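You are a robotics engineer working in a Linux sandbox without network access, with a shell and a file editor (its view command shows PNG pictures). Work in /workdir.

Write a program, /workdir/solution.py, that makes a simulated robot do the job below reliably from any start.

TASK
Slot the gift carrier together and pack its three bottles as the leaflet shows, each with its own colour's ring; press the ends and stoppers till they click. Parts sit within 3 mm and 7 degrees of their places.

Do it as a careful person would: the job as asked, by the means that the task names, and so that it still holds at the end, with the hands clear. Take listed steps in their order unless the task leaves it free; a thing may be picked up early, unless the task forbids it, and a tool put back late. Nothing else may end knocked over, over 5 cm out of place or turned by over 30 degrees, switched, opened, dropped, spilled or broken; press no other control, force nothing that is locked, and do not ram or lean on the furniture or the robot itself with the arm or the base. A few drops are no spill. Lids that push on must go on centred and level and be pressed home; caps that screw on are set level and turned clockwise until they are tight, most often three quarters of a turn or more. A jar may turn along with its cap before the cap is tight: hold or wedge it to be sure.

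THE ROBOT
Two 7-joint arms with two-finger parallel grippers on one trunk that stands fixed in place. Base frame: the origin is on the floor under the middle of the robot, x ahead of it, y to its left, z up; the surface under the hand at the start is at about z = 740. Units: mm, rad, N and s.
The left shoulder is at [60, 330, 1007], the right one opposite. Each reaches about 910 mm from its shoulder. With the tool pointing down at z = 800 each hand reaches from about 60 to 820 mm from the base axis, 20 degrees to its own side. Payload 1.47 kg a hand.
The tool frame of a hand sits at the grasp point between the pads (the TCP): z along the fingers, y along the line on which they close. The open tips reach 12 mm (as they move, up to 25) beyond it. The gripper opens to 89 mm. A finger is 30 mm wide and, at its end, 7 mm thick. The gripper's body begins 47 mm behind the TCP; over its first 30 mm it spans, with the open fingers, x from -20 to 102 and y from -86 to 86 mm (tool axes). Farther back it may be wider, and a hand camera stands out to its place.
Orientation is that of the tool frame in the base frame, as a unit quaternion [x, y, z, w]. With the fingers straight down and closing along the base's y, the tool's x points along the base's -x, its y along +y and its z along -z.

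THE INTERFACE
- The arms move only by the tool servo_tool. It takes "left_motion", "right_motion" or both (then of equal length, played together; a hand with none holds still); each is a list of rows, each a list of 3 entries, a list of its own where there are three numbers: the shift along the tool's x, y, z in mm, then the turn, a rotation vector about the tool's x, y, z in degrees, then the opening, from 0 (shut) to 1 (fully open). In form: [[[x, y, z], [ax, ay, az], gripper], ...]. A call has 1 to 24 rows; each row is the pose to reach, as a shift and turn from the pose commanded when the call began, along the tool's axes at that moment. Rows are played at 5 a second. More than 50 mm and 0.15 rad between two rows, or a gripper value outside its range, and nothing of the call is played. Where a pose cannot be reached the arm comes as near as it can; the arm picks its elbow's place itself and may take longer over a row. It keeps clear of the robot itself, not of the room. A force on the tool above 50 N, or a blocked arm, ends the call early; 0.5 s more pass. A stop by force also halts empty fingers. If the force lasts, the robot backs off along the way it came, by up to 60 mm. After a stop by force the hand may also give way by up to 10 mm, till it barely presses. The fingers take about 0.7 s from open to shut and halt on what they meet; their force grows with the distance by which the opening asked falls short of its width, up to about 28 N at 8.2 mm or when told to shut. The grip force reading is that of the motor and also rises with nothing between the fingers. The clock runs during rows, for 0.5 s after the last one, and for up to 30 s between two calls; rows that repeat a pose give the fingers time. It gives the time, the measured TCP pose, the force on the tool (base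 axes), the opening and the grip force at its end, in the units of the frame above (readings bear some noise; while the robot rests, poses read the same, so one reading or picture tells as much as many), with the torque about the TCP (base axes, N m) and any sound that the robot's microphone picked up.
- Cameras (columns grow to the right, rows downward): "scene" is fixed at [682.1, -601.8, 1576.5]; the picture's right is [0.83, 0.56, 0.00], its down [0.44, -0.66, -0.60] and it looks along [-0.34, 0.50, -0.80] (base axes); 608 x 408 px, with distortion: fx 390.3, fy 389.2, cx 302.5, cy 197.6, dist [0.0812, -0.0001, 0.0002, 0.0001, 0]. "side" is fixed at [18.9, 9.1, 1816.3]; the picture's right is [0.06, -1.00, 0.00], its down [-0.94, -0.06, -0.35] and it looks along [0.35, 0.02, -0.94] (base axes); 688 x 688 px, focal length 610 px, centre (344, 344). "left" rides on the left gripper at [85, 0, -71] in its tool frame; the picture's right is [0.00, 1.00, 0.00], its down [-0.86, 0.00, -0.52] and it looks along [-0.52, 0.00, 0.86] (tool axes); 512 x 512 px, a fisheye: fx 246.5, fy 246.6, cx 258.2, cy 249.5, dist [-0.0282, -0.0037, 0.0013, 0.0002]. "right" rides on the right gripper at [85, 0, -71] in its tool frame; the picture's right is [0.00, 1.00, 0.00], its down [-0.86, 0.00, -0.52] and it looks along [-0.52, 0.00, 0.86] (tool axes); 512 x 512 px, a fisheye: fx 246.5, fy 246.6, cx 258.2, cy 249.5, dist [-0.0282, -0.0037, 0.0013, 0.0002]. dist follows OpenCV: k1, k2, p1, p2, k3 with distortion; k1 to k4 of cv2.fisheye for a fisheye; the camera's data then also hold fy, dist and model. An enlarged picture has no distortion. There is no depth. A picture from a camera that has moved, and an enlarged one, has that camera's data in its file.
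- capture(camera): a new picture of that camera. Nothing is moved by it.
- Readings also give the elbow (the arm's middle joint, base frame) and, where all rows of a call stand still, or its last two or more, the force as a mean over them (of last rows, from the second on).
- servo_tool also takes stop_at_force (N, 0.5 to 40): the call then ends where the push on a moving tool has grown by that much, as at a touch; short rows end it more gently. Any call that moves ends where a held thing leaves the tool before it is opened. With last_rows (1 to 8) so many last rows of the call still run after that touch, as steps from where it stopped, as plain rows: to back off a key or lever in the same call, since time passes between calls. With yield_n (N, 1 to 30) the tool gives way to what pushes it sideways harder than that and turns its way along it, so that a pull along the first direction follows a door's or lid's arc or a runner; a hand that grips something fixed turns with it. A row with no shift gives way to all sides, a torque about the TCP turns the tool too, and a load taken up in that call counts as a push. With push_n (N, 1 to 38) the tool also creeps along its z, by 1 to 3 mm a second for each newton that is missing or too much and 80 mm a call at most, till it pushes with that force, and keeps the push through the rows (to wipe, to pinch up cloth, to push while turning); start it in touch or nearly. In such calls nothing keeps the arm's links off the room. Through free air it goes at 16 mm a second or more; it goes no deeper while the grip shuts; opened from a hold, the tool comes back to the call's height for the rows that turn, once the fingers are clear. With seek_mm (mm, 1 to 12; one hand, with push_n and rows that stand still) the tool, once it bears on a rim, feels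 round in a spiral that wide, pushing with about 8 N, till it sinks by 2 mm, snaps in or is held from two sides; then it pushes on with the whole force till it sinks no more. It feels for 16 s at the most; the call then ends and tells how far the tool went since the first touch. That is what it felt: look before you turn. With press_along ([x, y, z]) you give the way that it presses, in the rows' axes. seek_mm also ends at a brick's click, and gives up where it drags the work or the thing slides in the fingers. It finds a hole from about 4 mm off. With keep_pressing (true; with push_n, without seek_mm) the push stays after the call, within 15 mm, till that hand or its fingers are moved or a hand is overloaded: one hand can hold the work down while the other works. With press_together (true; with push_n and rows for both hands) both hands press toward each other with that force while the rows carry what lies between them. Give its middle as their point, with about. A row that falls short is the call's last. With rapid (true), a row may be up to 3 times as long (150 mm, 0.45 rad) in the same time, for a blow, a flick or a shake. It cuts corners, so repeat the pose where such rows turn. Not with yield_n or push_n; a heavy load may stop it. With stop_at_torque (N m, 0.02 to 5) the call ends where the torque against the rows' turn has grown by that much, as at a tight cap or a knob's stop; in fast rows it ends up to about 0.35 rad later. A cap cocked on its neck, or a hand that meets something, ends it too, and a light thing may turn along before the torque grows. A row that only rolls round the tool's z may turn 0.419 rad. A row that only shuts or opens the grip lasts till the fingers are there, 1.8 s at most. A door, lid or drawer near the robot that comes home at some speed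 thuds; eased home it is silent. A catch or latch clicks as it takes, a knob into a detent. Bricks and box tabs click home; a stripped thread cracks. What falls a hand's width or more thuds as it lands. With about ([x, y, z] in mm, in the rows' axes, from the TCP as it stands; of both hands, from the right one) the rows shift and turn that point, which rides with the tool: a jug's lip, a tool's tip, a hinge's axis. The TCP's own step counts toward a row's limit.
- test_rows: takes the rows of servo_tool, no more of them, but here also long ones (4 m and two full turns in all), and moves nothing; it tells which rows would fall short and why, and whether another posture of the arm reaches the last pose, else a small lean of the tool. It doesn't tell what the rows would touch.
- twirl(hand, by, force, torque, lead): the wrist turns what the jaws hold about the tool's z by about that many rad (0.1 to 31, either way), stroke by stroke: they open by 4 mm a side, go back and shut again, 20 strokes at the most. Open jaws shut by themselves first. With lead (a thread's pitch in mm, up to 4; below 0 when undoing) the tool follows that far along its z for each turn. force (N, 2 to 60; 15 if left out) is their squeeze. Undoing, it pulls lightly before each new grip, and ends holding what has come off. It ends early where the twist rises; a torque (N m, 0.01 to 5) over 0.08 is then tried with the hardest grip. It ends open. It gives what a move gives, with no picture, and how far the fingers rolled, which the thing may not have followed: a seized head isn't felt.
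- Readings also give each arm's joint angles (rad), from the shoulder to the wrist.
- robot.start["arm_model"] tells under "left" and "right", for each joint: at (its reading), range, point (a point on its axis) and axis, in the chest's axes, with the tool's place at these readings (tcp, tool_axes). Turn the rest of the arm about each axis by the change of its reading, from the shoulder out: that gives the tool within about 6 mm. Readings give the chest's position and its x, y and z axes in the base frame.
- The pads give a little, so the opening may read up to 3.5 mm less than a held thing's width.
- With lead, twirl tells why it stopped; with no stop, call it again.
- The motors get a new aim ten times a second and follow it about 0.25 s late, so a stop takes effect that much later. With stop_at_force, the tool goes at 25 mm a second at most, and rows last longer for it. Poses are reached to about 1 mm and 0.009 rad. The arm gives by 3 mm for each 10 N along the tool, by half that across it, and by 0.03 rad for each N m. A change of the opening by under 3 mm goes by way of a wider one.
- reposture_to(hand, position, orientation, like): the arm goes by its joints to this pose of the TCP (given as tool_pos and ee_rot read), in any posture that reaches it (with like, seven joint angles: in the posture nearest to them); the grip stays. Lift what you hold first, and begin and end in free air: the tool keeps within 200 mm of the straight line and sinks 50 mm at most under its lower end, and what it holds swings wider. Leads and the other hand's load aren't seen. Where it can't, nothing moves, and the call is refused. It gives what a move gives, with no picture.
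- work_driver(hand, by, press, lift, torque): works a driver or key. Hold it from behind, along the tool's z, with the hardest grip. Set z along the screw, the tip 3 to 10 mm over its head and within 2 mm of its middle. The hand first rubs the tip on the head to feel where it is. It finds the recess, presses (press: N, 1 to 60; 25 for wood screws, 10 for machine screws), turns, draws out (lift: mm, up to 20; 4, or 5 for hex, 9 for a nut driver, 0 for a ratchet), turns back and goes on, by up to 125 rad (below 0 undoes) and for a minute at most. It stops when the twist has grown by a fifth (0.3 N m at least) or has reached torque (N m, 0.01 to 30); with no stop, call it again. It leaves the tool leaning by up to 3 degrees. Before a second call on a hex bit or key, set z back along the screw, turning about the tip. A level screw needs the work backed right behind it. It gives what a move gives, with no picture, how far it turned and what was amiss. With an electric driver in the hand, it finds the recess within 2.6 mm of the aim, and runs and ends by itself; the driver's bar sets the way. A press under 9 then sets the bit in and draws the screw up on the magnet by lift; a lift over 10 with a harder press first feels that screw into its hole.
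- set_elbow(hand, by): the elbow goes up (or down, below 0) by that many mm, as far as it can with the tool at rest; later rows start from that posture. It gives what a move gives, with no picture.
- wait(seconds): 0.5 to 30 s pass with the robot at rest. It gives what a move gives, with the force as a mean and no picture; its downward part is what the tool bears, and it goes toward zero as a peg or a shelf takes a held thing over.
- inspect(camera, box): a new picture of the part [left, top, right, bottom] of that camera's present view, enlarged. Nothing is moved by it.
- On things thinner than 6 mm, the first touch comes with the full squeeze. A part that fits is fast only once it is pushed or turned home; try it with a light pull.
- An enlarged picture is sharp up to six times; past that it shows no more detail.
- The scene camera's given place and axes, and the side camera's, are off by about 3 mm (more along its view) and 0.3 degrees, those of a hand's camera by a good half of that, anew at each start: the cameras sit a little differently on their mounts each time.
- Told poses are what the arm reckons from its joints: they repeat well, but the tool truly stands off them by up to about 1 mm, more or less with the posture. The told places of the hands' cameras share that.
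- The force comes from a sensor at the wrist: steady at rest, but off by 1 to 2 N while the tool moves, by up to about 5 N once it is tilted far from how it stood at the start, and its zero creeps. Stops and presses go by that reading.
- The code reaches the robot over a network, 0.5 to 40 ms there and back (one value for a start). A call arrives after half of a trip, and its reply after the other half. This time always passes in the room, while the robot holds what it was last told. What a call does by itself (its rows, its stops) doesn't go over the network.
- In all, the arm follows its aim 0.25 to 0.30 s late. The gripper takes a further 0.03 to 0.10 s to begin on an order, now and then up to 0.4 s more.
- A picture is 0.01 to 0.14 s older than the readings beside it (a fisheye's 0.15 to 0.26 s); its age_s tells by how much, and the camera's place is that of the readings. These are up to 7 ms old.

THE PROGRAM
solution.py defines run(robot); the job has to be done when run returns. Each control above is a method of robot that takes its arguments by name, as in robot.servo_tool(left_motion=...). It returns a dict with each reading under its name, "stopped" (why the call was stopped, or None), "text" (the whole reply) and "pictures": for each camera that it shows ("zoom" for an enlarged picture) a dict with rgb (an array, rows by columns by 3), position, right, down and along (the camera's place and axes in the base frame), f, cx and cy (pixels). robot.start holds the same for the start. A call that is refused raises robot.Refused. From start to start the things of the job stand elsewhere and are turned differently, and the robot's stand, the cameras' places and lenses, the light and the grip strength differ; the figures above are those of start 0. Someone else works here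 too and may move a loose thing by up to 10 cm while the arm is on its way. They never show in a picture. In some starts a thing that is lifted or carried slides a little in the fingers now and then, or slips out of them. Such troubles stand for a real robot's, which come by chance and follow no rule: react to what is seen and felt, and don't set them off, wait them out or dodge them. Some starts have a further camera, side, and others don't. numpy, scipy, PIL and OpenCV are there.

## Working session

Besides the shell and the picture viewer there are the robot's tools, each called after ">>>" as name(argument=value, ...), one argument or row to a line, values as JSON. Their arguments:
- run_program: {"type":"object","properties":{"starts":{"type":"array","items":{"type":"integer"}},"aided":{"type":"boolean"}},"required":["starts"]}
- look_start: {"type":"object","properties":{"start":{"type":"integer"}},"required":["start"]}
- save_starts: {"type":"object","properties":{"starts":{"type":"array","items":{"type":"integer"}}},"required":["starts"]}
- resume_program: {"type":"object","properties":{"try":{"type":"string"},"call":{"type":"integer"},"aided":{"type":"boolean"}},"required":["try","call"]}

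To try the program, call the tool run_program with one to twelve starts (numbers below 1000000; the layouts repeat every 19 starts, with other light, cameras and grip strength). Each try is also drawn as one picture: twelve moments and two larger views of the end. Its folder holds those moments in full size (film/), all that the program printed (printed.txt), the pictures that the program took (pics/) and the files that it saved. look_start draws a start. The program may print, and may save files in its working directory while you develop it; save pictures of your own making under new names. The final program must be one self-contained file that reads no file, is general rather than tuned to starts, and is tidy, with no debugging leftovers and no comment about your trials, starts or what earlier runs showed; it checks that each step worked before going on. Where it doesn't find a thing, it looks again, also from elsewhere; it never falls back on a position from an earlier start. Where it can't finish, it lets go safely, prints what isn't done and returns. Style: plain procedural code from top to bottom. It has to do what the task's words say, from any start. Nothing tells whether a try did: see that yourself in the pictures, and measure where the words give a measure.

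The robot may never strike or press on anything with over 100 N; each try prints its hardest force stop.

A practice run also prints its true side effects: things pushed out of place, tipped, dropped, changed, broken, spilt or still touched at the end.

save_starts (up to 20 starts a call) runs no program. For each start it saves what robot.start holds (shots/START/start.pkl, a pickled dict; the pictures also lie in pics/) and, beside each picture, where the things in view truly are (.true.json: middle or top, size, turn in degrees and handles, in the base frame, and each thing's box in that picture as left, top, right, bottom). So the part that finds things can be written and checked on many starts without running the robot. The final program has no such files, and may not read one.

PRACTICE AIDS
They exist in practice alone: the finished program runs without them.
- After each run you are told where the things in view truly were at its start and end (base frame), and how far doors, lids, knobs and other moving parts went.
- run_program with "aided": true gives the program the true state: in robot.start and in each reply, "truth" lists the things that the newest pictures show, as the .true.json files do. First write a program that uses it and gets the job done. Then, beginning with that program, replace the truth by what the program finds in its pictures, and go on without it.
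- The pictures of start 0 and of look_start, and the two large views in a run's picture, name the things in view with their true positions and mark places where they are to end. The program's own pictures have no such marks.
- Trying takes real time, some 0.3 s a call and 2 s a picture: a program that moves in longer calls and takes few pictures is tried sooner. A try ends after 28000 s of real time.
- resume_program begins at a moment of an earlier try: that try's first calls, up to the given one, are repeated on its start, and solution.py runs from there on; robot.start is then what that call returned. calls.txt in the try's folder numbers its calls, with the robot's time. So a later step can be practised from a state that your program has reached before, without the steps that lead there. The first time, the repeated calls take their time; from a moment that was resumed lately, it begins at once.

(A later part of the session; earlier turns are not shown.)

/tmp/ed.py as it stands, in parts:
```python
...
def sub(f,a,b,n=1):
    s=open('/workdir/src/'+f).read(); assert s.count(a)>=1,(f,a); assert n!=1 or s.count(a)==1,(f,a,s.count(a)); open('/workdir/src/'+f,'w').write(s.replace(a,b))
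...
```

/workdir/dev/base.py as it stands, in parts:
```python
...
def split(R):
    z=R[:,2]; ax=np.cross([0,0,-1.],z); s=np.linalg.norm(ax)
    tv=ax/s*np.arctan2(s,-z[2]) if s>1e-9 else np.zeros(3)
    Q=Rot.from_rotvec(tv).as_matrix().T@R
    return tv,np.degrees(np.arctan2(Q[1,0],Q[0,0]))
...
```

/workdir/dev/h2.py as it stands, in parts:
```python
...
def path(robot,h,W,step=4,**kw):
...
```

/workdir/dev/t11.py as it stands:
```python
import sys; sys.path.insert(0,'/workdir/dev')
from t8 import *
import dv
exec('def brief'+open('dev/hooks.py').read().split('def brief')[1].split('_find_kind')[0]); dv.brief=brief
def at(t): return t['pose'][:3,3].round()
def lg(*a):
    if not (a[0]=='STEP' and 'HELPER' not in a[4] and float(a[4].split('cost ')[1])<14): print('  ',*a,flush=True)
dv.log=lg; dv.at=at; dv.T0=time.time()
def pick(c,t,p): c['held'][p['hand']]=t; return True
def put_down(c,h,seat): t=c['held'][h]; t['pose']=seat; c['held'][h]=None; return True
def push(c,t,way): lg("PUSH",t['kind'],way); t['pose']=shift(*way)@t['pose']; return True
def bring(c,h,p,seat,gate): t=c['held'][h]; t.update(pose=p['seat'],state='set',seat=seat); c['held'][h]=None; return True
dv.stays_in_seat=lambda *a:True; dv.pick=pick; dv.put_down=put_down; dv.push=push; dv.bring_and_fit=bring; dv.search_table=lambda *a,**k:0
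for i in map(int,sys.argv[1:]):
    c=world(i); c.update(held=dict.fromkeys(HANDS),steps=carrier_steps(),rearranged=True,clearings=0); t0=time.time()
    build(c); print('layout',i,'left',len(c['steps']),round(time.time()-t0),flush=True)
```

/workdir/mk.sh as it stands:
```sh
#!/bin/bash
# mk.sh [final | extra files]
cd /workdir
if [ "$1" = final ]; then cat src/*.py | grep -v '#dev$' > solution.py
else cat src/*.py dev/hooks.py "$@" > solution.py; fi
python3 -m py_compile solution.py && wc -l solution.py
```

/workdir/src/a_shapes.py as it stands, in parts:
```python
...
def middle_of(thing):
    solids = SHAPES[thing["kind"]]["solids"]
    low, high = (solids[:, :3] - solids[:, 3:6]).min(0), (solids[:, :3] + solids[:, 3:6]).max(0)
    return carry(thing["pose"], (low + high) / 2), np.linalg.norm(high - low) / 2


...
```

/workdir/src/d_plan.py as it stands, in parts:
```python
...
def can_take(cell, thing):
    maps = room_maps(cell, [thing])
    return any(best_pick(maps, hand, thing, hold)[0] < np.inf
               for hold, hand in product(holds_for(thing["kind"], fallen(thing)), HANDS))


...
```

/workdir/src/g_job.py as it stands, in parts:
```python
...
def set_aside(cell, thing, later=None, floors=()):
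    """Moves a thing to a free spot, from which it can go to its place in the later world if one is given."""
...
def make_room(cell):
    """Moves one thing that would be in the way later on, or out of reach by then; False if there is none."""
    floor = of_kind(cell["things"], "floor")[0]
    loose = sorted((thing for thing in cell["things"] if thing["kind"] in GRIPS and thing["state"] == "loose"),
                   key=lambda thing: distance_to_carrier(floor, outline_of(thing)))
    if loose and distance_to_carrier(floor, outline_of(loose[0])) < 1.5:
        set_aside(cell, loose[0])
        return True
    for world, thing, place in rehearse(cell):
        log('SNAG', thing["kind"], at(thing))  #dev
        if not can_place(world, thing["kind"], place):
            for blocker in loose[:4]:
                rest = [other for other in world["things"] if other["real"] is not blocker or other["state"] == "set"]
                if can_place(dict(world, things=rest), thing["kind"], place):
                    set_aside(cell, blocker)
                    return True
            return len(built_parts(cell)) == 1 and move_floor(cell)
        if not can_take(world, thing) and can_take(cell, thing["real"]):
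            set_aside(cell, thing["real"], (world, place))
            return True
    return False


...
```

```bash
cd /workdir && cp -r src dev/keep/src_032 && cat dev/ed.py && python3 - <<'E'
import sys; sys.path.insert(0,'dev')
from ed import *
sub('src/g_job.py','''        if not can_take(world, thing) and can_take(cell, thing["real"]):
            set_aside(cell, thing["real"], (world, place))
            return True
    return False
''','''        if can_take(world, thing):
            continue
        thing = thing["real"]
        if can_take(cell, thing):
            set_aside(cell, thing, (world, place))
            return True
        for blocker in sorted(loose, key=lambda other: np.linalg.norm(middle_of(other) - middle_of(thing)))[1:4]:
            if can_take(dict(cell, things=[other for other in cell["things"] if other is not blocker]), thing):
                set_aside(cell, blocker)
                return True
    return False
''')
E
grep -n "def middle_of" -A4 src/*.py; cat src/e_move.py
```

```text
import re
def sub(f,a,b,n=1):
    s=open('/workdir/src/'+f).read(); assert s.count(a)>=1,(f,a); assert n!=1 or s.count(a)==1,(f,a,s.count(a)); open('/workdir/src/'+f,'w').write(s.replace(a,b))
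def fn(f,name,new):
    s=open('/workdir/src/'+f).read(); m=re.search(r'^def '+name+r'\(.*?(?=^\S|\Z)',s[0:],re.S|re.M)
    i=s.index('def '+name+'('); j=re.search(r'\n\n\n|\n*\Z',s[i:]).start()+i
    open('/workdir/src/'+f,'w').write(s[:i]+new.strip('\n')+s[j:] if new.strip() else s[:i]+s[j:].lstrip('\n'))
src/a_shapes.py:247:def middle_of(thing):
src/a_shapes.py-248-    solids = SHAPES[thing["kind"]]["solids"]
src/a_shapes.py-249-    low, high = (solids[:, :3] - solids[:, 3:6]).min(0), (solids[:, :3] + solids[:, 3:6]).max(0)
src/a_shapes.py-250-    return carry(thing["pose"], (low + high) / 2), np.linalg.norm(high - low) / 2
src/a_shapes.py-251-


# ---------------------------------------------------------------- moving
# The cell is a dict of all that is known: the robot, its last reply, the things and each hand's state.

WIDEST = 88.8


def call(cell, control, **arguments):
    reply = getattr(cell["robot"], control)(**arguments)
    cell["reply"].update(reply)
    return reply


def tool_pose(cell, hand):
    pose = shift(*cell["reply"][hand + "_tool_pos"])
    pose[:3, :3] = Rotation.from_quat(cell["reply"][hand + "_ee_rot"]).as_matrix()
    return pose


def grip_width(cell, hand):
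    return cell["reply"][hand + "_grip_width"]


def holds_width(cell, hand, width):
    return -3.8 < grip_width(cell, hand) - width < 2.5


def still_held(cell, hand):
    return holds_width(cell, hand, cell["held"][hand]["width"])


def follow_hand(cell, hand):
    held = cell["held"][hand]
    if held:
        held["pose"] = tool_pose(cell, hand) @ inverse(held["grip"])


def play(cell, hand, poses, **limits):
    """Sends the poses as rows; True if the tool got to the last one."""
    opening = float(np.clip(cell["opening"][hand] / WIDEST, 0, 1))
    for first in range(0, len(poses), 24):
        back, batch = inverse(cell["aim"][hand]), poses[first:first + 24]
        rows = [[six[:3].tolist(), six[3:].tolist(), opening] for six in (untwist(back @ pose) for pose in batch)]
        reply = call(cell, "servo_tool", **{hand + "_motion": rows}, **limits)
        cell["clicked"] |= "snap" in reply["text"] or "click" in reply["text"]
        follow_hand(cell, hand)
        lag = untwist(inverse(batch[-1]) @ tool_pose(cell, hand))
        logcall(cell, hand, rows, limits, lag)  #dev
        if reply["stopped"] or "push_n" in limits or np.linalg.norm(lag[:3]) > 12 or np.linalg.norm(lag[3:]) > 4:
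            cell["aim"][hand] = tool_pose(cell, hand)
            return False
        at_rest = first + 24 >= len(poses) and not limits
        cell["aim"][hand] = batch[-1] @ twist(0.25 * at_rest * lag)
    return True


def along_path(start, waypoints, stride):
    """Evenly spaced poses from the start through the waypoints."""
    corners = [start] + list(waypoints)
    steps = [untwist(inverse(first) @ second) for first, second in zip(corners, corners[1:])]
    marks = np.cumsum([0] + [max(np.linalg.norm(step[:3]) / stride, np.linalg.norm(step[3:]) / 7.5, 1e-6)
                             for step in steps])
    poses = []
    for mark in np.linspace(0, marks[-1], int(marks[-1]) + 2)[1:]:
        index = min(np.searchsorted(marks, mark), len(steps)) - 1
        poses.append(corners[index] @ twist(steps[index] * (mark - marks[index]) / (marks[index + 1] - marks[index])))
    return poses


def move(cell, hand, *waypoints, stride=25.0, rest=1, **limits):
    poses = along_path(cell["aim"][hand], waypoints, stride)
    return play(cell, hand, poses + poses[-1:] * rest, **limits)


def set_fingers(cell, hand, opening):
    cell["opening"][hand] = opening
    play(cell, hand, [cell["aim"][hand]] * 4)


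def riding_points(cell, hand):
    held = cell["held"][hand]
    if held:
        return loaded_points(held)
    return hand_points(round(grip_width(cell, hand) / 10) * 10.0, round(cell["opening"][hand] / 10) * 10.0)[::2]


def raise_elbow(cell, hand):
    sag = arm_joints(hand, tool_pose(cell, hand))[1][2] - cell["reply"][hand + "_elbow"][2]
    if sag > 15:
        call(cell, "set_elbow", hand=hand, by=float(sag))
        log('   elbow', hand, round(sag), cell["reply"][hand + "_elbow"])  #dev


def fly(cell, hand, goal, descend=True):
    """Takes the hand up, over everything and down to the goal; True if it got there."""
    maps = room_maps(cell)
    for _ in range(2):
        roll = OUTWARD[hand] * np.degrees(cell["reply"][hand + "_joint angles"][6])
        poses = route(maps, hand, cell["aim"][hand], goal, riding_points(cell, hand), roll)
        if not poses:
            log('   NO ROUTE', hand, goal[:3, 3])  #dev
            return False
        rise = along_path(cell["aim"][hand], poses[:1], 35.0)
        if poses[0][2, 3] > cell["aim"][hand][2, 3] + 3:
            rise += rise[-1:]
        over = along_path(poses[0], poses[1:], 40.0)
        there = poses[-1][2, 3] < goal[2, 3] + 5
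        if play(cell, hand, rise + over + [goal if there else poses[-1]] * 2):
            raise_elbow(cell, hand)
            return there or not descend or move(cell, hand, goal, rest=2)
        if cell["held"][hand] and not still_held(cell, hand):
            break
        raise_elbow(cell, hand)
    return False


def park(cell, hand):
    aside = min(cell["table"][3] - 215, 430) if hand == "left" else -450
    if not cell["parked"][hand]:
        cell["parked"][hand] = fly(cell, hand, tool_over((340, aside, 1130), 0))


def travel(cell, hand, goal, descend=True):
    park(cell, HANDS[hand == "left"])
    cell["parked"][hand] = False
    return fly(cell, hand, goal, descend)


# ---------------------------------------------------------------- looking

MOUNT = shift(85, 0, -71.2) @ turn(y=-31.17) @ turn(z=90)
WIDE_BOX = [116, 110, 396, 390]


def view_of(cell, hand, picture):
    tool = tool_pose(cell, hand)
    view = {"rgb": picture["rgb"].astype(np.float32), "hand": hand, "tool": tool, "pose": tool @ cell["mount"][hand],
            "focal": np.array([picture["f"], picture.get("fy", picture["f"])]), "table": cell["tint"].get(hand),
            "centre": np.array([picture["cx"], picture["cy"]]), "dist": picture.get("dist", [0, 0]),
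            "model": picture.get("model"), "clear": np.ones(picture["rgb"].shape[:2], bool)}
    keepview(view, grip_width(cell, hand))  #dev
    gripper = np.delete(hand_solids(grip_width(cell, hand)), [3, 4, 5], 0)
    return mask_out(view, gripper, tool, 0.3 if hand in cell["trued"] else 2.5)


def look(cell, hand, points=None):
    """An enlarged picture from the hand's camera: of the points, or else of all before it."""
    box_ = WIDE_BOX
    if points is not None:
        lens = dict(cell["lens"][hand], pose=tool_pose(cell, hand) @ cell["mount"][hand])
        pixels = np.clip(project(lens, points), 60, 450)
        middle, half = (pixels.min(0) + pixels.max(0)) / 2, np.clip(np.ptp(pixels, axis=0).max() / 2 + 10, 45, 150)
        middle = np.clip(middle, 60 + half, 450 - half)
        box_ = [int(value) for value in (*(middle - half), *(middle + half))]
    return view_of(cell, hand, call(cell, "inspect", camera=hand, box=box_)["pictures"]["zoom"])


def around(point, radius):
    return point + radius * np.r_[np.eye(3)[:2], -np.eye(3)[:2]]


def outline_of(thing):
    return carry(thing["pose"], LOADS[thing["kind"]])


def look_down_at(cell, x, y, heading=0.0):
    hand = "left" if y > 0 else "right"
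    camera = tool_over((0, 0, 0), heading, 31)
    goal = shift(*(np.array([max(x, 420), y, 1210]) - carry(camera, MOUNT[:3, 3]))) @ camera
    while arm_joints(hand, goal)[2] < 30 and goal[0, 3] > 440:
        goal = shift(-15, 0.02 * (SHOULDER[hand][1] - y)) @ goal
    cell["opening"][hand] = WIDEST
    return [look(cell, hand)] if travel(cell, hand, goal) else []


def true_camera(cell, hand, floor):
    """Finds how the camera really sits on the hand, from pictures of the floor taken all round."""
    offset = (floor["pose"][:3, 3] - SHOULDER[hand]) * [1, 1, 0]
    spot = SHOULDER[hand] + unit(offset) * min(np.linalg.norm(offset), 600)
    maps, views, cell["opening"][hand] = room_maps(cell), [], WIDEST
    for roll in (115, 0, -115):
        high = tool_over((*spot[:2], 1060), bearing_from(hand, spot) + roll)
        low = at_height(high, max(830, height_needed(maps, hand, high, hand_points(WIDEST))))
        if travel(cell, hand, high):
            views.append(look(cell, hand, outline_of(floor)))
            if low[2, 3] < 1010 and move(cell, hand, low, stride=40.0, rest=2):
                views.append(look(cell, hand, outline_of(floor)))
    if len(views) > 2:
        others = [thing for thing in cell["things"] if thing is not floor]
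        seen = dict(floor, base=TABLE)
        measure([seen], views, others, (4, 4, 0.5, 0.1, 0.1, 1.5))
        cell["mount"][hand] = true_mount(cell["mount"][hand], views, [seen], others)
        cell["trued"].append(hand)
        log('  mount', hand, untwist(inverse(MOUNT) @ cell["mount"][hand]), at(seen), [round(v["tool"][2, 3]) for v in views])  #dev
    return views


def search_table(cell, views, only=None, lost=False):
    """Finds what is missing in the views, and looks from further places while anything still is."""
    near, _, right, left = cell["table"]
    for depth, heading, columns in ((None, 0, 0), (280, 0, 4), (130, 35, 5), (420, -35, 5)):
        for y in np.linspace(left - 270, right + 190, columns):
            views += look_down_at(cell, near + depth, y, heading)
        views[:] = [dict(view, pose=view["tool"] @ cell["mount"][view["hand"]]) for view in views]
        if views:
            find_things(views, cell["table"], cell["things"], only, lost or columns > 0)
        if not [lack for lack in missing_from(cell["things"]) if only in (None, lack[0])]:
            return True
    return False


def survey(cell):
    """Learns where the table and the things are, and how the cameras sit."""
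    wide = []
    for hand in HANDS:
        move(cell, hand, at_height(cell["aim"][hand], max(cell["aim"][hand][2, 3], 1060)))
    for hand in HANDS:
        fly(cell, hand, tool_over((400, OUTWARD[hand] * 215, 1105), 0, 31))
        wide.append(view_of(cell, hand, call(cell, "capture", camera=hand)["pictures"][hand]))
        cell["lens"][hand] = wide[-1]
        wide[-1]["table"] = cell["tint"][hand] = table_colour(wide[-1:])
    near, _, right, left = cell["table"] = table_extent(wide)
    log('table', cell["table"], cell["tint"])  #dev
    views = []
    columns = np.linspace(left - 290, right + 210, 4)
    for column, depth in ((0, 120), (0, 380), (1, 380), (1, 120), (3, 120), (3, 380), (2, 380), (2, 120)):
        views += look_down_at(cell, near + depth, columns[column])
    for hand in HANDS:
        own = [view for view in views + wide if view["hand"] == hand]
        cell["tint"][hand] = table_colour(own)
        for view in own:
            view["table"] = cell["tint"][hand]
    find_things(views, cell["table"], cell["things"])
    if not missing_from(cell["things"]) or search_table(cell, views, "floor"):
        tall = [lack for lack in missing_from(cell["things"]) if lack[0] in ("end", "bottle")]
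        cell["unseen"] = 965.0 if tall else 800.0
        for hand in HANDS[::-1]:
            views += true_camera(cell, hand, of_kind(cell["things"], "floor")[0])
    cell["things"], cell["unseen"] = of_kind(cell["things"], "leaflet"), 965.0
    complete = search_table(cell, views)
    cell["unseen"] = TABLE
    log('world', [(t["kind"], at(t)) for t in cell["things"] if t["kind"] not in ROUND])  #dev
    return complete


def new_cell(robot):
    cell = {"robot": robot, "reply": dict(robot.start), "things": [], "unseen": 1000.0, "clicked": False, "trued": [],
            "lens": {}, "tint": {}, "mount": dict.fromkeys(HANDS, MOUNT), "held": dict.fromkeys(HANDS),
            "opening": dict.fromkeys(HANDS, 0.0), "parked": dict.fromkeys(HANDS, False),
            "steps": carrier_steps(), "tried": [], "rearranged": True, "clearings": 0}
    cell["aim"] = {hand: tool_pose(cell, hand) for hand in HANDS}
    cell["table"] = np.array([200.0, 890.0, -750.0, max(530.0, cell["aim"]["left"][1, 3] + 125)])
    return cellTraceback (most recent call last):
  File "<stdin>", line 3, in <module>
  File "/workdir/dev/ed.py", line 3, in sub
    s=open('/workdir/src/'+f).read(); assert s.count(a)>=1,(f,a); assert n!=1 or s.count(a)==1,(f,a,s.count(a)); open('/workdir/src/'+f,'w').write(s.replace(a,b))
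      ~~~~^^^^^^^^^^^^^^^^^^^
FileNotFoundError: [Errno 2] No such file or directory: '/workdir/src/src/g_job.py'
```

```bash
cd /workdir && python3 - <<'E'
import sys; sys.path.insert(0,'dev')
from ed import *
sub('g_job.py','''        if not can_take(world, thing) and can_take(cell, thing["real"]):
            set_aside(cell, thing["real"], (world, place))
            return True
    return False
''','''        elif not can_take(world, thing):
            thing = thing["real"]
            if can_take(cell, thing):
                set_aside(cell, thing, (world, place))
                return True
            for blocker in sorted(loose, key=lambda other: np.linalg.norm((other["pose"] - thing["pose"])[:2, 3]))[1:4]:
                if can_take(dict(cell, things=[other for other in cell["things"] if other is not blocker]), thing):
                    set_aside(cell, blocker)
                    return True
    return False
''')
E
cat src/f_work.py
```

```text
# ---------------------------------------------------------------- keeping track

def built_parts(cell):
    return of_kind(cell["things"], "floor") + [thing for thing in cell["things"] if thing["state"] == "set"]


def forget(cell, thing):
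    cell["things"][:] = [other for other in cell["things"] if other is not thing]


def sighted(cell, group, views, spread, least=0.6, frame=None):
    """Measures the group, if the views show it near where it is believed to be."""
    before = [thing["pose"] for thing in group]
    met = measure(group, views, cell["things"], spread, frame)
    share = max(colour_share(thing, views, cell["things"]) for thing in group)
    log(f'   see v{views[-1]["n"]}', group[0]["kind"], len(group), f'met {met:.2f} share {share:.2f}', at(group[0]), untwist(inverse(before[0]) @ group[0]["pose"]).round(1), told(cell, group[0]))  #dev
    shot(cell, views[-1])  #dev
    if met > least and (share > 0.3 or met > 0.85):
        return True
    for thing, pose in zip(group, before):
        thing["pose"] = pose
    return False


def sight_thing(cell, thing, views, spread, least=0.6):
    """Measures a single thing; one that has fallen, leans or is held up may be askew as well."""
    kind = thing["kind"]
    if fallen(thing) or thing["pose"][2, 2] < 0.998:
        rolling = 1 + 3 * (kind in ("peg", "stopper")) * np.eye(6)[5]
        return sighted(cell, [thing], views, spread * ASKEW * rolling, least - 0.15, shift(*middle_of(thing)[0]))
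    askew = 1.0 if thing["state"] == "shown" else 0.1
    turning = askew, askew + 0.2 * (kind == "bar"), 0.05 if kind in ROUND else spread / 2
    return sighted(cell, [thing], views, (spread, spread, 1.0, *turning), least)


def in_sight(cell, thing, views):
    shown = sum(len(edge_samples(thing, view, cell["things"])) for view in views)
    return shown > max(40, 0.25 * len(SHAPES[thing["kind"]]["edges"]))


def find_again(cell, thing, guesses=()):
    """Looks for a thing that is not where it was, and for any near it that have gone too; True if all are found."""
    x, y, _ = middle_of(thing)[0]
    forget(cell, thing)
    cell["unseen"] = 900.0
    views = look_down_at(cell, max(x, 435) + 75, y + 60) + look_down_at(cell, min(x, 590) - 15, y - 60)
    for other in [other for other in cell["things"] if other["kind"] in GRIPS and other["state"] == "loose"]:
        if np.linalg.norm(middle_of(other)[0][:2] - [x, y]) < 170 and in_sight(cell, other, views):
            if not sight_thing(cell, other, views, 2.5, 0.4):
                forget(cell, other)
    for guess in (new_thing(thing["kind"], thing["colour"], pose) for pose in guesses):
        if in_sight(cell, guess, views) and sighted(cell, [guess], views, (1.5, 1.5, 2.5, 0.3, 0.3, 0.6), 0.7):
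            cell["things"].append(guess)
            break
    found = search_table(cell, views, lost=True)
    cell.update(unseen=TABLE, rearranged=True)
    return found


def find_carrier(cell):
    """Looks for the floor, and what stands on it, round about where it was; gives the views if it is found."""
    parts = built_parts(cell)
    before, others = parts[0]["pose"], [thing for thing in cell["things"] if thing["state"] == "loose"]
    x, y, _ = before[:3, 3]
    cell["unseen"] = 965.0
    views = look_down_at(cell, x + 30, y + 90) + look_down_at(cell, x + 30, y - 90)
    cell["unseen"] = TABLE
    places = search(views, "floor", "dark", [x - 140, x + 140, y - 140, y + 140], [TABLE], np.arange(0, 180, 3), 6)
    trials = []
    for pose in [before] + [pose for _, pose in places]:
        pose = standing(*pose[:3, 3], yaw_of(before) + wrap(yaw_of(pose) - yaw_of(before), 180))
        group = [dict(part, pose=pose @ inverse(before) @ part["pose"]) for part in parts]
        rest = [thing for thing in others if thing is not parts[0]]
        trials.append((measure(group, views, rest + group, (4, 4, 0.5, 0.1, 0.1, 2)), group))
    met, group = max(trials, key=lambda trial: trial[0])
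    log('  CARRIER', np.array([t[0] for t in trials]), at(group[0]))  #dev
    if met > 0.45:
        cell["rearranged"] |= np.linalg.norm((group[0]["pose"] - before)[:2, 3]) > 6
        for part, seen in zip(parts, group):
            part["pose"] = seen["pose"]
    return views if met > 0.45 else []


def sight_carrier(cell, view, spread):
    parts = built_parts(cell)
    floor = parts[0]["pose"]
    levelled = standing(*floor[:2, 3], (floor[2, 3] + TABLE) / 2, yaw_of(floor)) @ inverse(floor)
    for part in parts:
        part["pose"] = levelled @ part["pose"]
    return sighted(cell, parts, [view], (spread, spread, 0.5, 0.1, 0.1, spread / 2), 0.45)


def seen_in_seat(cell, part, views):
    """False if the views show the part's seat, but not the part in it."""
    pose = part["pose"]
    there = not in_sight(cell, part, views) or sighted(cell, [part], views, (0.6, 0.6, 0.6, 0.2, 0.2, 0.2), 0.3)
    part["pose"] = pose
    return there


# How far a held thing may have sunk; its spread sideways, downward and in its swing; how likely that is.
SLIDES = ((0, 0.6, 0.6, 0.4, 0.05), (7, 0.6, 5.0, 3.0, 0.0), (19, 0.6, 5.0, 3.0, -0.02), (-7, 1.0, 4.0, 3.0, -0.03),
          (0, 3.0, 3.0, 5.0, -0.02))


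def sight_held(cell, hand, view):
    """Measures how the held thing sits in the fingers; it may have slid or swung between them."""
    thing, trials = cell["held"][hand], []
    frame = view["tool"] @ shift(z=10)
    for sunk, aside, down, swing, bonus in SLIDES:
        thing["pose"] = shift(z=-sunk) @ view["tool"] @ inverse(thing["grip"])
        met = measure([thing], [view], cell["things"], (aside, 0.3, down, 0.3, swing, 0.3), frame)
        trials.append((met + bonus, thing["pose"]))
    met, pose = max(trials, key=lambda trial: trial[0])
    log(f'   held v{view["n"]}', thing["kind"], np.array([t[0] for t in trials]), untwist(inverse(frame) @ pose @ thing["grip"] @ shift(z=10)).round(1), told(cell, dict(thing, pose=pose)))  #dev
    if met > 0.4:
        thing["grip"] = inverse(pose) @ view["tool"]
    follow_hand(cell, hand)
    shot(cell, view)  #dev


# ---------------------------------------------------------------- taking and letting go

def height_over_tips(thing, tool, width):
    tips = carry(tool, [(x, 0, finger_reach(width)) for x in (-8, 8)])
    return outline_of(thing)[:, 2].max() - tips[:, 2].min()


def let_go(cell, hand, state, aside=np.zeros(3)):
    """Opens the fingers a little and draws them up off the thing."""
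    thing = cell["held"][hand]
    cell["held"][hand], thing["state"] = None, state
    set_fingers(cell, hand, thing["width"] + (5.5 if thing["kind"] == "divider" else 7))
    clear = shift(z=height_over_tips(thing, cell["aim"][hand], thing["width"]) + 14) @ cell["aim"][hand]
    move(cell, hand, clear, clear, shift(*aside) @ clear, stride=12.0, rest=0)


def shut_on(cell, thing, plan, above):
    """Lowers the open fingers round the thing and shuts them; True if it is between them, else they go up again."""
    hand, width, pose = plan["hand"], plan["width"], thing["pose"] @ turn(z=plan["turn"])
    goal = pose @ plan["grip"]
    if move(cell, hand, above @ goal, goal, stride=8.0, stop_at_force=7):
        set_fingers(cell, hand, 0.0)
        if holds_width(cell, hand, width):
            slack = untwist(inverse(goal) @ tool_pose(cell, hand)) * [1, 0, 1, 0, 1, 0]
            cell["held"][hand] = thing
            thing.update(state="held", width=width, grip=plan["grip"] @ twist(slack), rested=pose)
            return True
    set_fingers(cell, hand, plan["opening"])
    move(cell, hand, above @ goal)
    return False


def grasp(cell, thing, plan):
    """Looks at the thing twice on the way down and shuts the fingers on it; True if it is between them."""
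    hand, width, hold = plan["hand"], plan["width"], turn(z=plan["turn"]) @ plan["grip"]
    above = shift(*up_of(thing) * (height_over_tips(thing, thing["pose"] @ hold, width) + 16))
    cell["opening"][hand] = plan["opening"]
    if not travel(cell, hand, above @ thing["pose"] @ hold, descend=False):
        return False
    views, there, long = [], True, thing["kind"] == "bar"
    for radius, spread in ((100, 2.5), (35 if thing["kind"] in ROUND else 60, 1.2)):
        if there and (not views or move(cell, hand, above @ thing["pose"] @ hold, rest=2)):
            spot = carry(thing["pose"] @ hold, (0, 0, finger_reach(width)))
            ends = [spot + above[:3, 3], [*spot[:2], outline_of(thing)[:, 2].min()]]
            views.append(look(cell, hand, outline_of(thing) if long else np.r_[around(spot, radius), ends]))
            there = sight_thing(cell, thing, views, spread)
    if there and len(views) == 2 and measure([thing], views[1:], cell["things"], [0.1] * 6) > 0.45 + 0.3 * long:
        settle(thing, cell["things"], 0.5)
        if shut_on(cell, thing, plan, above):
            return True
    if thing["state"] == "loose":
        find_again(cell, thing)
    return False


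def hand_over(cell, thing, plan):
    """The helper takes the fallen thing from above and shows it upright; True once the other hand has it."""
    first, helper, taken = plan["helper"], plan["helper"]["hand"], False
    if not (pick(cell, thing, first) and fly(cell, helper, first["ready"])):
        return False
    if move(cell, helper, first["shown"], rest=3) and still_held(cell, helper):
        in_the_way, rested = new_thing("hand", None, tool_pose(cell, helper)), thing["rested"]
        cell["things"].append(in_the_way)
        thing["state"], cell["parked"][helper] = "shown", True
        taken = grasp(cell, thing, plan)
        if taken:
            cell["held"][helper] = None
            set_fingers(cell, helper, first["width"] + 9)
            move(cell, helper, cell["aim"][helper] @ shift(z=-70), stride=12.0)
        else:
            park(cell, plan["hand"])
        forget(cell, in_the_way)
        thing.update(state="held", rested=rested)
        cell["parked"][helper] = False
    move(cell, helper, first["ready"])
    if taken:
        park(cell, helper)
    return taken and still_held(cell, plan["hand"])


def pick(cell, thing, plan):
    """Takes the thing up as planned; True if the plan's hand holds it."""
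    if "helper" in plan:
        return hand_over(cell, thing, plan)
    if not grasp(cell, thing, plan):
        return False
    move(cell, plan["hand"], shift(*28 * up_of(thing)) @ cell["aim"][plan["hand"]], stride=5.0, stop_at_force=20)
    devheld(cell, plan["hand"])  #dev
    return still_held(cell, plan["hand"])


# ---------------------------------------------------------------- fitting parts
# For each kind: how far above its seat it meets a rim, the force that seats it, and its mouth.
# A mouth is the play along and across it, the force that counts as a touch, and the depth that shows it is in.

FITS = {"end": (11.0, 16.0, (1.8, 0.6, 4.0, 2.8)), "side": (50.0, 11.0, (2.2, 2.2, 7.0, 6.0)),
        "divider": (40.0, 10.0, (2.2, 2.2, 6.0, 6.0)), "bottle": (69.5, 8.0, (1.8, 1.8, 4.0, 7.0)),
        "ring": (42.0, 3.0, (1.8, 1.8, 3.0, 6.0)), "stopper": (12.0, 16.0, (1.3, 1.3, 4.0, 2.8)),
        "peg": (16.0, 4.0, (1.0, 1.0, 3.0, 2.8))}
CLICKING = ("end", "stopper")


def feel_in(cell, hand, touch, tip, axes, mouth, tries):
    """Tries the likeliest spots for an opening until the tip goes in.

    At the tool pose touch, the tip (tool frame) is believed to be at the opening's rim.
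    The axes are two directions across the opening and the way in.
    """
    slack, (force, depth) = np.array(mouth[:2]), mouth[2:]
    offsets = np.stack(np.meshgrid(*[np.arange(-20, 21) / 4] * 2, indexing="ij"), -1)
    square = (offsets ** 2).sum(2)
    belief = np.exp(-square / 2 / 0.6 ** 2) + 0.04 * np.exp(-square / 2 / 1.8 ** 2)
    middle, early = carry(touch, tip), 0
    for _ in range(tries):
        wanted = offsets.reshape(-1, 2)[gaussian_filter(belief, slack * 3, mode="constant").argmax()]
        move(cell, hand, shift(*np.r_[wanted, -3] @ axes) @ touch, stride=12.0)
        for _ in range(3):
            miss = wanted - axes[:2] @ (carry(tool_pose(cell, hand), tip) - middle)
            if (np.abs(miss) < np.maximum(0.3, slack * 0.4)).all():
                break
            move(cell, hand, shift(*miss @ axes[:2]) @ cell["aim"][hand])
        move(cell, hand, shift(*(depth + 5.2) * axes[2]) @ cell["aim"][hand], stride=2.0, stop_at_force=force)
        reached = axes @ (carry(tool_pose(cell, hand), tip) - middle)
        log('   feel', wanted, reached)  #dev
        if reached[2] > depth or not still_held(cell, hand):
            return still_held(cell, hand)
        move(cell, hand, shift(*-(reached[2] + 3) * axes[2]) @ cell["aim"][hand], rest=0)
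        early += reached[2] < -2.2
        if early > 1:
            break
        belief *= 1 - 0.9 * np.clip(0.5 + (slack - np.abs(offsets - reached[:2])) / 0.8, 0, 1).prod(2)
    return False


def coax(cell, hand, down, force):
    """Works a part that has caught further in, with a steady push and a little swaying and rocking."""
    aim = cell["aim"][hand]
    poses = [aim @ shift(force / 5 * np.sin(angle), force / 8 * np.cos(angle)) @ turn(y=1.5 * np.sin(angle / 2))
             for angle in np.arange(1, 17) * np.pi / 2]
    play(cell, hand, poses + [aim] * 3, push_n=force, press_along=(down @ aim[:3, :3]).tolist())


def height_over(thing, home):
    return home[:3, 2] @ (thing["pose"] - home)[:3, 3]


def press_home(cell, hand, home, drop):
    """Takes a part that has entered its seat the rest of the way, but for the drop; True once it is there."""
    thing, down = cell["held"][hand], -home[:3, 2]
    kind, force = thing["kind"], FITS[thing["kind"]][1]
    way = height_over(thing, home) + (-drop if drop else 2.5 + force / 3)
    move(cell, hand, shift(*way * down) @ cell["aim"][hand], stride=4.0, stop_at_force=force)
    log('   home?', round(height_over(thing, home), 1), cell["clicked"])  #dev
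    for force in (10, 14) if kind in ("side", "divider", "bottle") else ():
        if height_over(thing, home) > 2.5 and still_held(cell, hand):
            coax(cell, hand, down, force)
            log('   COAXED', round(height_over(thing, home), 1))  #dev
    return cell["clicked"] or height_over(thing, home) < (1.5 if kind in CLICKING else drop + 2.2 if drop else 9.0)


def fit_part(cell, hand, anchor, seat, drop):
    """Lowers the held part into its seat on the anchor; True once it is time to let go."""
    thing = cell["held"][hand]
    height, _, mouth = FITS[thing["kind"]]
    for lead in (0.0, 0.0, 1.4, -1.4):
        move(cell, hand, anchor["pose"] @ seat @ shift(z=height + 7) @ thing["grip"], stride=15.0, rest=2)
        rim = around(carry(anchor["pose"] @ seat, height * UP), 65 if anchor["kind"] == "floor" else 30)
        view = look(cell, hand, np.r_[rim, outline_of(thing)])
        if not sight_carrier(cell, view, 1.0) and not sight_carrier(cell, look(cell, hand), 3.0):
            break
        if anchor["kind"] == "bottle":
            sighted(cell, [anchor], [view], (0.7, 0.7, 0.4, 0.5, 0.5, 0.05))
        if anchor["kind"] == "bar" and not sighted(cell, [anchor], [view], (1.0, 0.6, 0.5, 0.1, 0.2, 0.3), 0.5):
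            break
        sight_held(cell, hand, view)
        home = anchor["pose"] @ seat
        tip, axes = inverse(thing["grip"])[:3, 3], (home[:3, :3] * [1, 1, -1]).T
        if feel_in(cell, hand, home @ shift(lead, 0, height) @ thing["grip"], tip, axes, mouth, 5):
            if press_home(cell, hand, home, drop):
                return True
            move(cell, hand, shift(z=4) @ cell["aim"][hand])
            way_out = shift(z=height + 7 - height_over(thing, home))
            if not move(cell, hand, way_out @ cell["aim"][hand], stride=4.0, stop_at_force=3) and still_held(cell, hand):
                log('   STUCK')  #dev
                press_home(cell, hand, home, drop)
                return True
        if not still_held(cell, hand):
            break
    return False


def anchor_for(cell, kind, seat):
    """The part on which one of this kind is seated."""
    parts = of_kind(built_parts(cell), {"ring": "bottle", "stopper": "bottle", "peg": "bar"}.get(kind, "floor"))
    return min(parts, key=lambda part: abs(part["seat"][0, 3] - seat[0, 3]))


# ---------------------------------------------------------------- threading the bar
# Held by its middle, the bar goes half-way through the near end and is left to wedge in the hole.
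# Then it is taken between the ends, close to its tip, and goes through the far end.

def tipping(home, out, share=1.0):
    """How a bar that sticks out that far turns about the near hole when it is let go."""
    hole = home @ shift(94.5 * np.sign(out), 0, 6)
    angle = np.interp(abs(out), [30, 31, 70, 92, 97], [0, -4, -5, -6.2, 6.2])
    return hole @ turn(y=share * angle * np.sign(out)) @ inverse(hole)


def feel_for_hole(cell, hand, home, out):
    """Feels the held bar into the hole whose rim its tip meets when it sticks out that far."""
    grip, tail = cell["held"][hand]["grip"], np.sign(out)
    axes = np.array([home[:3, 1], home[:3, 2], -tail * home[:3, 0]])
    tip = carry(inverse(grip), (-120 * tail, 0, 6))
    return feel_in(cell, hand, home @ shift(out) @ grip, tip, axes, (1.8, 0.5, 3.0, 4.5), 8)


def slide_bar(cell, hand, home, out):
    """Slides the held bar along till it sticks out that far; True if it does."""
    bar = cell["held"][hand]
    for _ in range(3):
        to_go = out - sticks_out(bar, home)
        if abs(to_go) > 0.3 and still_held(cell, hand):
            move(cell, hand, shift(*to_go * home[:3, 0]) @ cell["aim"][hand], stride=5.0, stop_at_force=4.5)
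    return abs(out - sticks_out(bar, home)) < 2 and still_held(cell, hand)


def start_bar(cell, hand, seat, tail):
    """Looks at the carrier and the held bar, and feels its tip into the near end; True once it is in."""
    bar, floor = cell["held"][hand], of_kind(cell["things"], "floor")[0]
    for _ in range(3):
        if not fly(cell, hand, floor["pose"] @ seat @ shift(90 * tail, 0, 50) @ bar["grip"]):
            break
        view = look(cell, hand)
        if not sight_carrier(cell, view, 2.5):
            break
        sight_held(cell, hand, view)
        home = floor["pose"] @ seat
        if not fly(cell, hand, home @ shift(BAR_CLEAR * tail) @ bar["grip"]):
            break
        sight_held(cell, hand, look(cell, hand))
        if still_held(cell, hand) and feel_for_hole(cell, hand, home, 219 * tail):
            return True
        if not slide_bar(cell, hand, home, BAR_CLEAR * tail):
            break
    return False


def advance_bar(cell, hand, home):
    """Slides the held bar half-way in, or from there on till it is centred, and lets go of it."""
    bar = cell["held"][hand]
    out = sticks_out(bar, home)
    tail, through = np.sign(out), abs(out) < 25
    if 25 <= abs(out) <= BAR_HALFWAY + 4:
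        through = slide_bar(cell, hand, home, 35 * tail) and feel_for_hole(cell, hand, home, 30 * tail)
    slide_bar(cell, hand, home, 0.0 if through else BAR_HALFWAY * tail)
    out = sticks_out(bar, home)
    log('   bar out', round(out, 1), through)  #dev
    if still_held(cell, hand):
        move(cell, hand, tipping(home, out, 0.75) @ cell["aim"][hand], stop_at_force=5)
    let_go(cell, hand, "set")
    bar["pose"] = tipping(home, out) @ home @ shift(out)


def sight_threaded(cell, bar, seat, views, least):
    """Measures how far the bar sticks out of the holes; True if the views show it in them."""
    home, trials = of_kind(cell["things"], "floor")[0]["pose"] @ seat, []
    believed = sticks_out(bar, home)
    for out in believed + np.arange(-30, 31, 6):
        bar["pose"], free = tipping(home, out) @ home @ shift(out), abs(out) > 30
        hole = bar["pose"] @ shift(94.5 * np.sign(out) - out, 0, 6)
        met = measure([bar], views, cell["things"], (2.0, 0.3, 0.3, 0.2, 0.05 + 0.15 * free, 0.1 + 1.5 * free), hole)
        trials.append((met - abs(out - believed) / 400, bar["pose"]))
    met, pose = max(trials, key=lambda trial: trial[0])
    bar["pose"] = pose if met > least else trials[5][1]
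    log(f'   threaded v{views[-1]["n"]}', np.array([t[0] for t in trials]), at(bar), told(cell, bar)); shot(cell, views[-1])  #dev
    return met > least


def fit_bar(cell, hand, seat, tail):
    """Threads the held bar through both ends; True once it has been let go and is seen to lie centred."""
    bar, floor, above = cell["held"][hand], of_kind(cell["things"], "floor")[0], shift(z=42)
    if not start_bar(cell, hand, seat, tail):
        return False
    bar["seat"] = seat
    for patience in np.linspace(0.6, 2.0, 7):
        if cell["held"][hand]:
            advance_bar(cell, hand, floor["pose"] @ seat)
        plan = plan_regrip(cell, bar, floor["pose"] @ seat)
        if not plan:
            break
        log('  REGRIP', brief(plan))  #dev
        hand, cell["opening"][plan["hand"]] = plan["hand"], plan["opening"]
        if not travel(cell, hand, above @ bar["pose"] @ plan["grip"]):
            continue
        view = look(cell, hand)
        if not (sight_carrier(cell, view, 1.0) and sight_threaded(cell, bar, seat, [view], 0.78)):
            if sight_threaded(cell, bar, seat, find_carrier(cell) or [view], 0.6):
                continue
            find_again(cell, bar)
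            break
        home = floor["pose"] @ seat
        out = sticks_out(bar, home)
        log('   bar seen out', round(out, 2))  #dev
        if abs(out) < patience:
            return True
        if shut_on(cell, bar, plan, above):
            move(cell, hand, inverse(tipping(home, out)) @ cell["aim"][hand], stop_at_force=6)
    if cell["held"][hand]:
        advance_bar(cell, hand, floor["pose"] @ seat)
    return False
```

```bash
cd /workdir && ./mk.sh final && python3 -m pyflakes solution.py 2>&1 | head; awk 'length>120{print NR": "length}' solution.py; grep -n 'log(\|told(\|shot(\|time\.\|devheld\|brief(\|keepview\|logcall\| at(' solution.py; (python3 dev/t11.py 0 1 2 3 4 5 6 7 8 9 > /tmp/t11a.txt 2>&1 &) ; (python3 dev/t11.py 10 11 12 13 14 15 16 17 18 > /tmp/t11b.txt 2>&1 &); sleep 1; echo started
```

```text
2161 solution.py
python3.13: No module named pyflakes
548: 122
609: 121
903: 122
1205: 121
1778: 121
1930: 121
2004: 121
332:# A colour is a range of log(red / green), log(blue / green) and log brightness, each
350:    logs = np.log(np.concatenate([view["rgb"][::4, ::4].reshape(-1, 3) for view in views]) + 4.0)
358:    logs = np.log(rgb + np.float32(4)) - view["table"].astype(np.float32)
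432:        logs = np.log(rgb + np.float32(20))
started
```

```bash
cd /workdir && awk 'length>120{print NR": "$0}' solution.py; cat > dev/lint.py <<'E'
import ast,sys,builtins,re
s=open('/workdir/solution.py').read(); t=ast.parse(s)
top=set()
for n in t.body:
    if isinstance(n,ast.FunctionDef): top.add(n.name)
    elif isinstance(n,(ast.Import,ast.ImportFrom)): top|={(a.asname or a.name).split('.')[0] for a in n.names}
    else: top|={x.id for x in ast.walk(n) if isinstance(x,ast.Name) and isinstance(x.ctx,ast.Store)} if not any(isinstance(x,(ast.DictComp,ast.ListComp)) for x in ast.walk(n)) else {x.id for tg in getattr(n,'targets',[]) for x in ast.walk(tg) if isinstance(x,ast.Name) and isinstance(x.ctx,ast.Store)}
loads={x.id for x in ast.walk(t) if isinstance(x,ast.Name) and isinstance(x.ctx,ast.Load)}
print('unused top',sorted(top-loads-{'run'}))
for f in t.body:
    if isinstance(f,ast.FunctionDef):
        st={x.id for x in ast.walk(f) if isinstance(x,ast.Name) and isinstance(x.ctx,ast.Store)}|{a.arg for x in ast.walk(f) if isinstance(x,ast.arguments) for a in x.args+[b for b in (x.vararg,x.kwarg) if b]}|{x.name for x in ast.walk(f) if isinstance(x,(ast.ExceptHandler,ast.FunctionDef)) and x is not f}
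        ld={x.id for x in ast.walk(f) if isinstance(x,ast.Name) and isinstance(x.ctx,ast.Load)}
        u=st-ld-{'_'}; m=ld-st-top-set(dir(builtins)); sh=st&top
        if u or m or sh: print(f.name,'unused',u,'missing',m,'shadows',sh)
E
python3 dev/lint.py
```

```text
548:     rgb = np.mean([colours_at(view, line + along[:, None] * stride[..., None] * aside) for aside in (-2, -1, 0, 1, 2)], 0)
609:                 step = np.linalg.solve(weighted @ slopes + np.diag(spread ** -2.0), weighted @ aims - done / spread ** 2)
903:     sleeve = np.concatenate([np.c_[42 * np.cos(angles), 42 * np.sin(angles), np.full(12, z)] for z in (-150, -200, -250)])
1205:         place.update(gate=31 * inward + 62 * UP, beside=[end for end in of_kind(things, "end") if end["state"] == "set"])
1778:             if not move(cell, hand, way_out @ cell["aim"][hand], stride=4.0, stop_at_force=3) and still_held(cell, hand):
1930:         seats = [seat for seat in seats if station_cost(maps, hand, shift(z=4) @ seat @ thing["grip"], fingers) < np.inf]
2004:         options.append((np.linalg.norm(sweep[-1]["pose"][:2, 3] - [470, 20]) + 40 * len(blockers), way, sweep, blockers))
unused top []
lathe unused set() missing set() shadows {'run'}
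hidden_by unused set() missing set() shadows {'leave'}
move unused set() missing {'rest', 'stride'} shadows set()
```

```bash
cd /workdir && cat src/a_shapes.py | head -60
```

```text
"""Slots the gift carrier together and packs it in the leaflet's order.

Poses are 4 x 4 matrices in the base frame; lengths are in mm, angles in degrees.
A thing is a dict with its kind, colour, pose and state. Its frame lies at the middle
of its underside, with x along its length and z up.
"""
from functools import lru_cache
from itertools import product

import cv2
import numpy as np
from numpy.linalg import inv as inverse
from scipy import fft
from scipy.ndimage import gaussian_filter
from scipy.spatial.transform import Rotation

TABLE = 740.0
TRAY_FLOOR = 746.0
UP = np.array([0.0, 0.0, 1.0])
HANDS = ("left", "right")
SHOULDER = {"left": np.array([60.0, 330.0, 1007.0]), "right": np.array([60.0, -330.0, 1007.0])}
OUTWARD = {"left": 1.0, "right": -1.0}
BOTTLE_ORDER = ("red", "yellow", "blue")


# ---------------------------------------------------------------- poses

def shift(x=0.0, y=0.0, z=0.0):
    pose = np.eye(4)
    pose[:3, 3] = x, y, z
    return pose


def turn(x=0.0, y=0.0, z=0.0):
    pose = np.eye(4)
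    pose[:3, :3] = Rotation.from_rotvec(np.radians([x, y, z])).as_matrix()
    return pose


def twist(six):
    return shift(*six[:3]) @ turn(*six[3:])


def untwist(pose):
    return np.r_[pose[:3, 3], Rotation.from_matrix(pose[:3, :3]).as_rotvec(degrees=True)]


def carry(pose, points):
    return np.asarray(points, float) @ pose[:3, :3].T + pose[:3, 3]


def standing(x, y, z, yaw=0.0):
    return shift(x, y, z) @ turn(z=yaw)


def yaw_of(pose):
    return np.degrees(np.arctan2(pose[1, 0], pose[0, 0]))


def wrap(angle, period=360.0):
```

```bash
cd /workdir && sleep 200; cat /tmp/t11a.txt /tmp/t11b.txt | cut -c1-150 | grep -v '^ ' | head -30; grep -n "def lathe" -A16 src/a_shapes.py; grep -n "def hidden_by" -A28 src/*.py | grep -n leave; sed -n 546,549p solution.py; sed -n 606,611p solution.py
```

```text
layout 0 left 0 13
layout 1 left 0 20
layout 2 left 0 18
layout 3 left 0 24
layout 4 left 0 12
layout 5 left 0 16
layout 6 left 0 24
layout 7 left 0 55
layout 8 left 0 16
layout 9 left 0 16
layout 10 left 0 14
layout 11 left 0 14
layout 12 left 0 13
layout 13 left 0 14
layout 14 left 0 21
layout 15 left 0 12
layout 16 left 0 11
layout 17 left 0 25
layout 18 left 0 27
133:def lathe(profile, solids, gap):
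134-    """A round thing; the profile lists radius, height, and 1 where the next stretch has the own colour."""
135-    rows, barrels, patches = [], [], []
136-    runs = unit(np.diff(np.array(profile, float)[:, :2], axis=0))
137-    for i in range(1, len(profile) - 1):
138-        radius, height, own = profile[i]
139-        count = max(16, round(2 * np.pi * radius / gap))
140-        for angle in np.arange(count) * 2 * np.pi / count:
141-            out = np.array([np.cos(angle), np.sin(angle), 0.0])
142-            normals = [run[1] * out - run[0] * UP for run in runs[i - 1:i + 1]]
143-            rows.append(np.r_[radius * out + height * UP, np.cross(UP, out), normals[0], normals[1],
144-                              own * profile[i - 1][2]])
145-            if own:
146-                patches.append((radius + profile[i + 1][0]) / 2 * out + (height + profile[i + 1][1]) / 2 * UP)
147-        if profile[i + 1][0] == radius and profile[i + 1][1] > height:
148-            barrels += [(radius, z, own) for z in spaced(height, profile[i + 1][1], gap)[1:-1]]
149-    return {"edges": np.array(rows), "solids": np.array(solids), "barrels": barrels, "patches": np.array(patches)}
10:src/a_shapes.py-284-    enter, leave = np.minimum(near, far).max(2), np.maximum(near, far).min(2)
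16:src/a_shapes.py-290-        enter, leave = np.maximum(enter, closest - span), np.minimum(leave, closest + span)
17:src/a_shapes.py-291-    return ((enter < leave) & (leave > 0) & (enter < 1)).any(1)
    steps = np.arange(-half, half + 1) * stride
    line = pixels[:, None] + steps[..., None] * across[:, None]
    rgb = np.mean([colours_at(view, line + along[:, None] * stride[..., None] * aside) for aside in (-2, -1, 0, 1, 2)], 0)
    change = np.linalg.norm(rgb[:, 2:] - rgb[:, :-2], axis=2)
            for blur in blurs:
                weights, aims = weigh_clues(offsets, strengths, slopes @ step, blur)
                weighted = slopes.T * weights * min(1.0, 300 / len(weights))
                step = np.linalg.solve(weighted @ slopes + np.diag(spread ** -2.0), weighted @ aims - done / spread ** 2)
            results.append((np.average(weights, weights=telling) - 0.002 * ((step / spread) ** 2).sum(), step))
        moved = frame @ twist(max(results, key=lambda result: result[0])[1])
```

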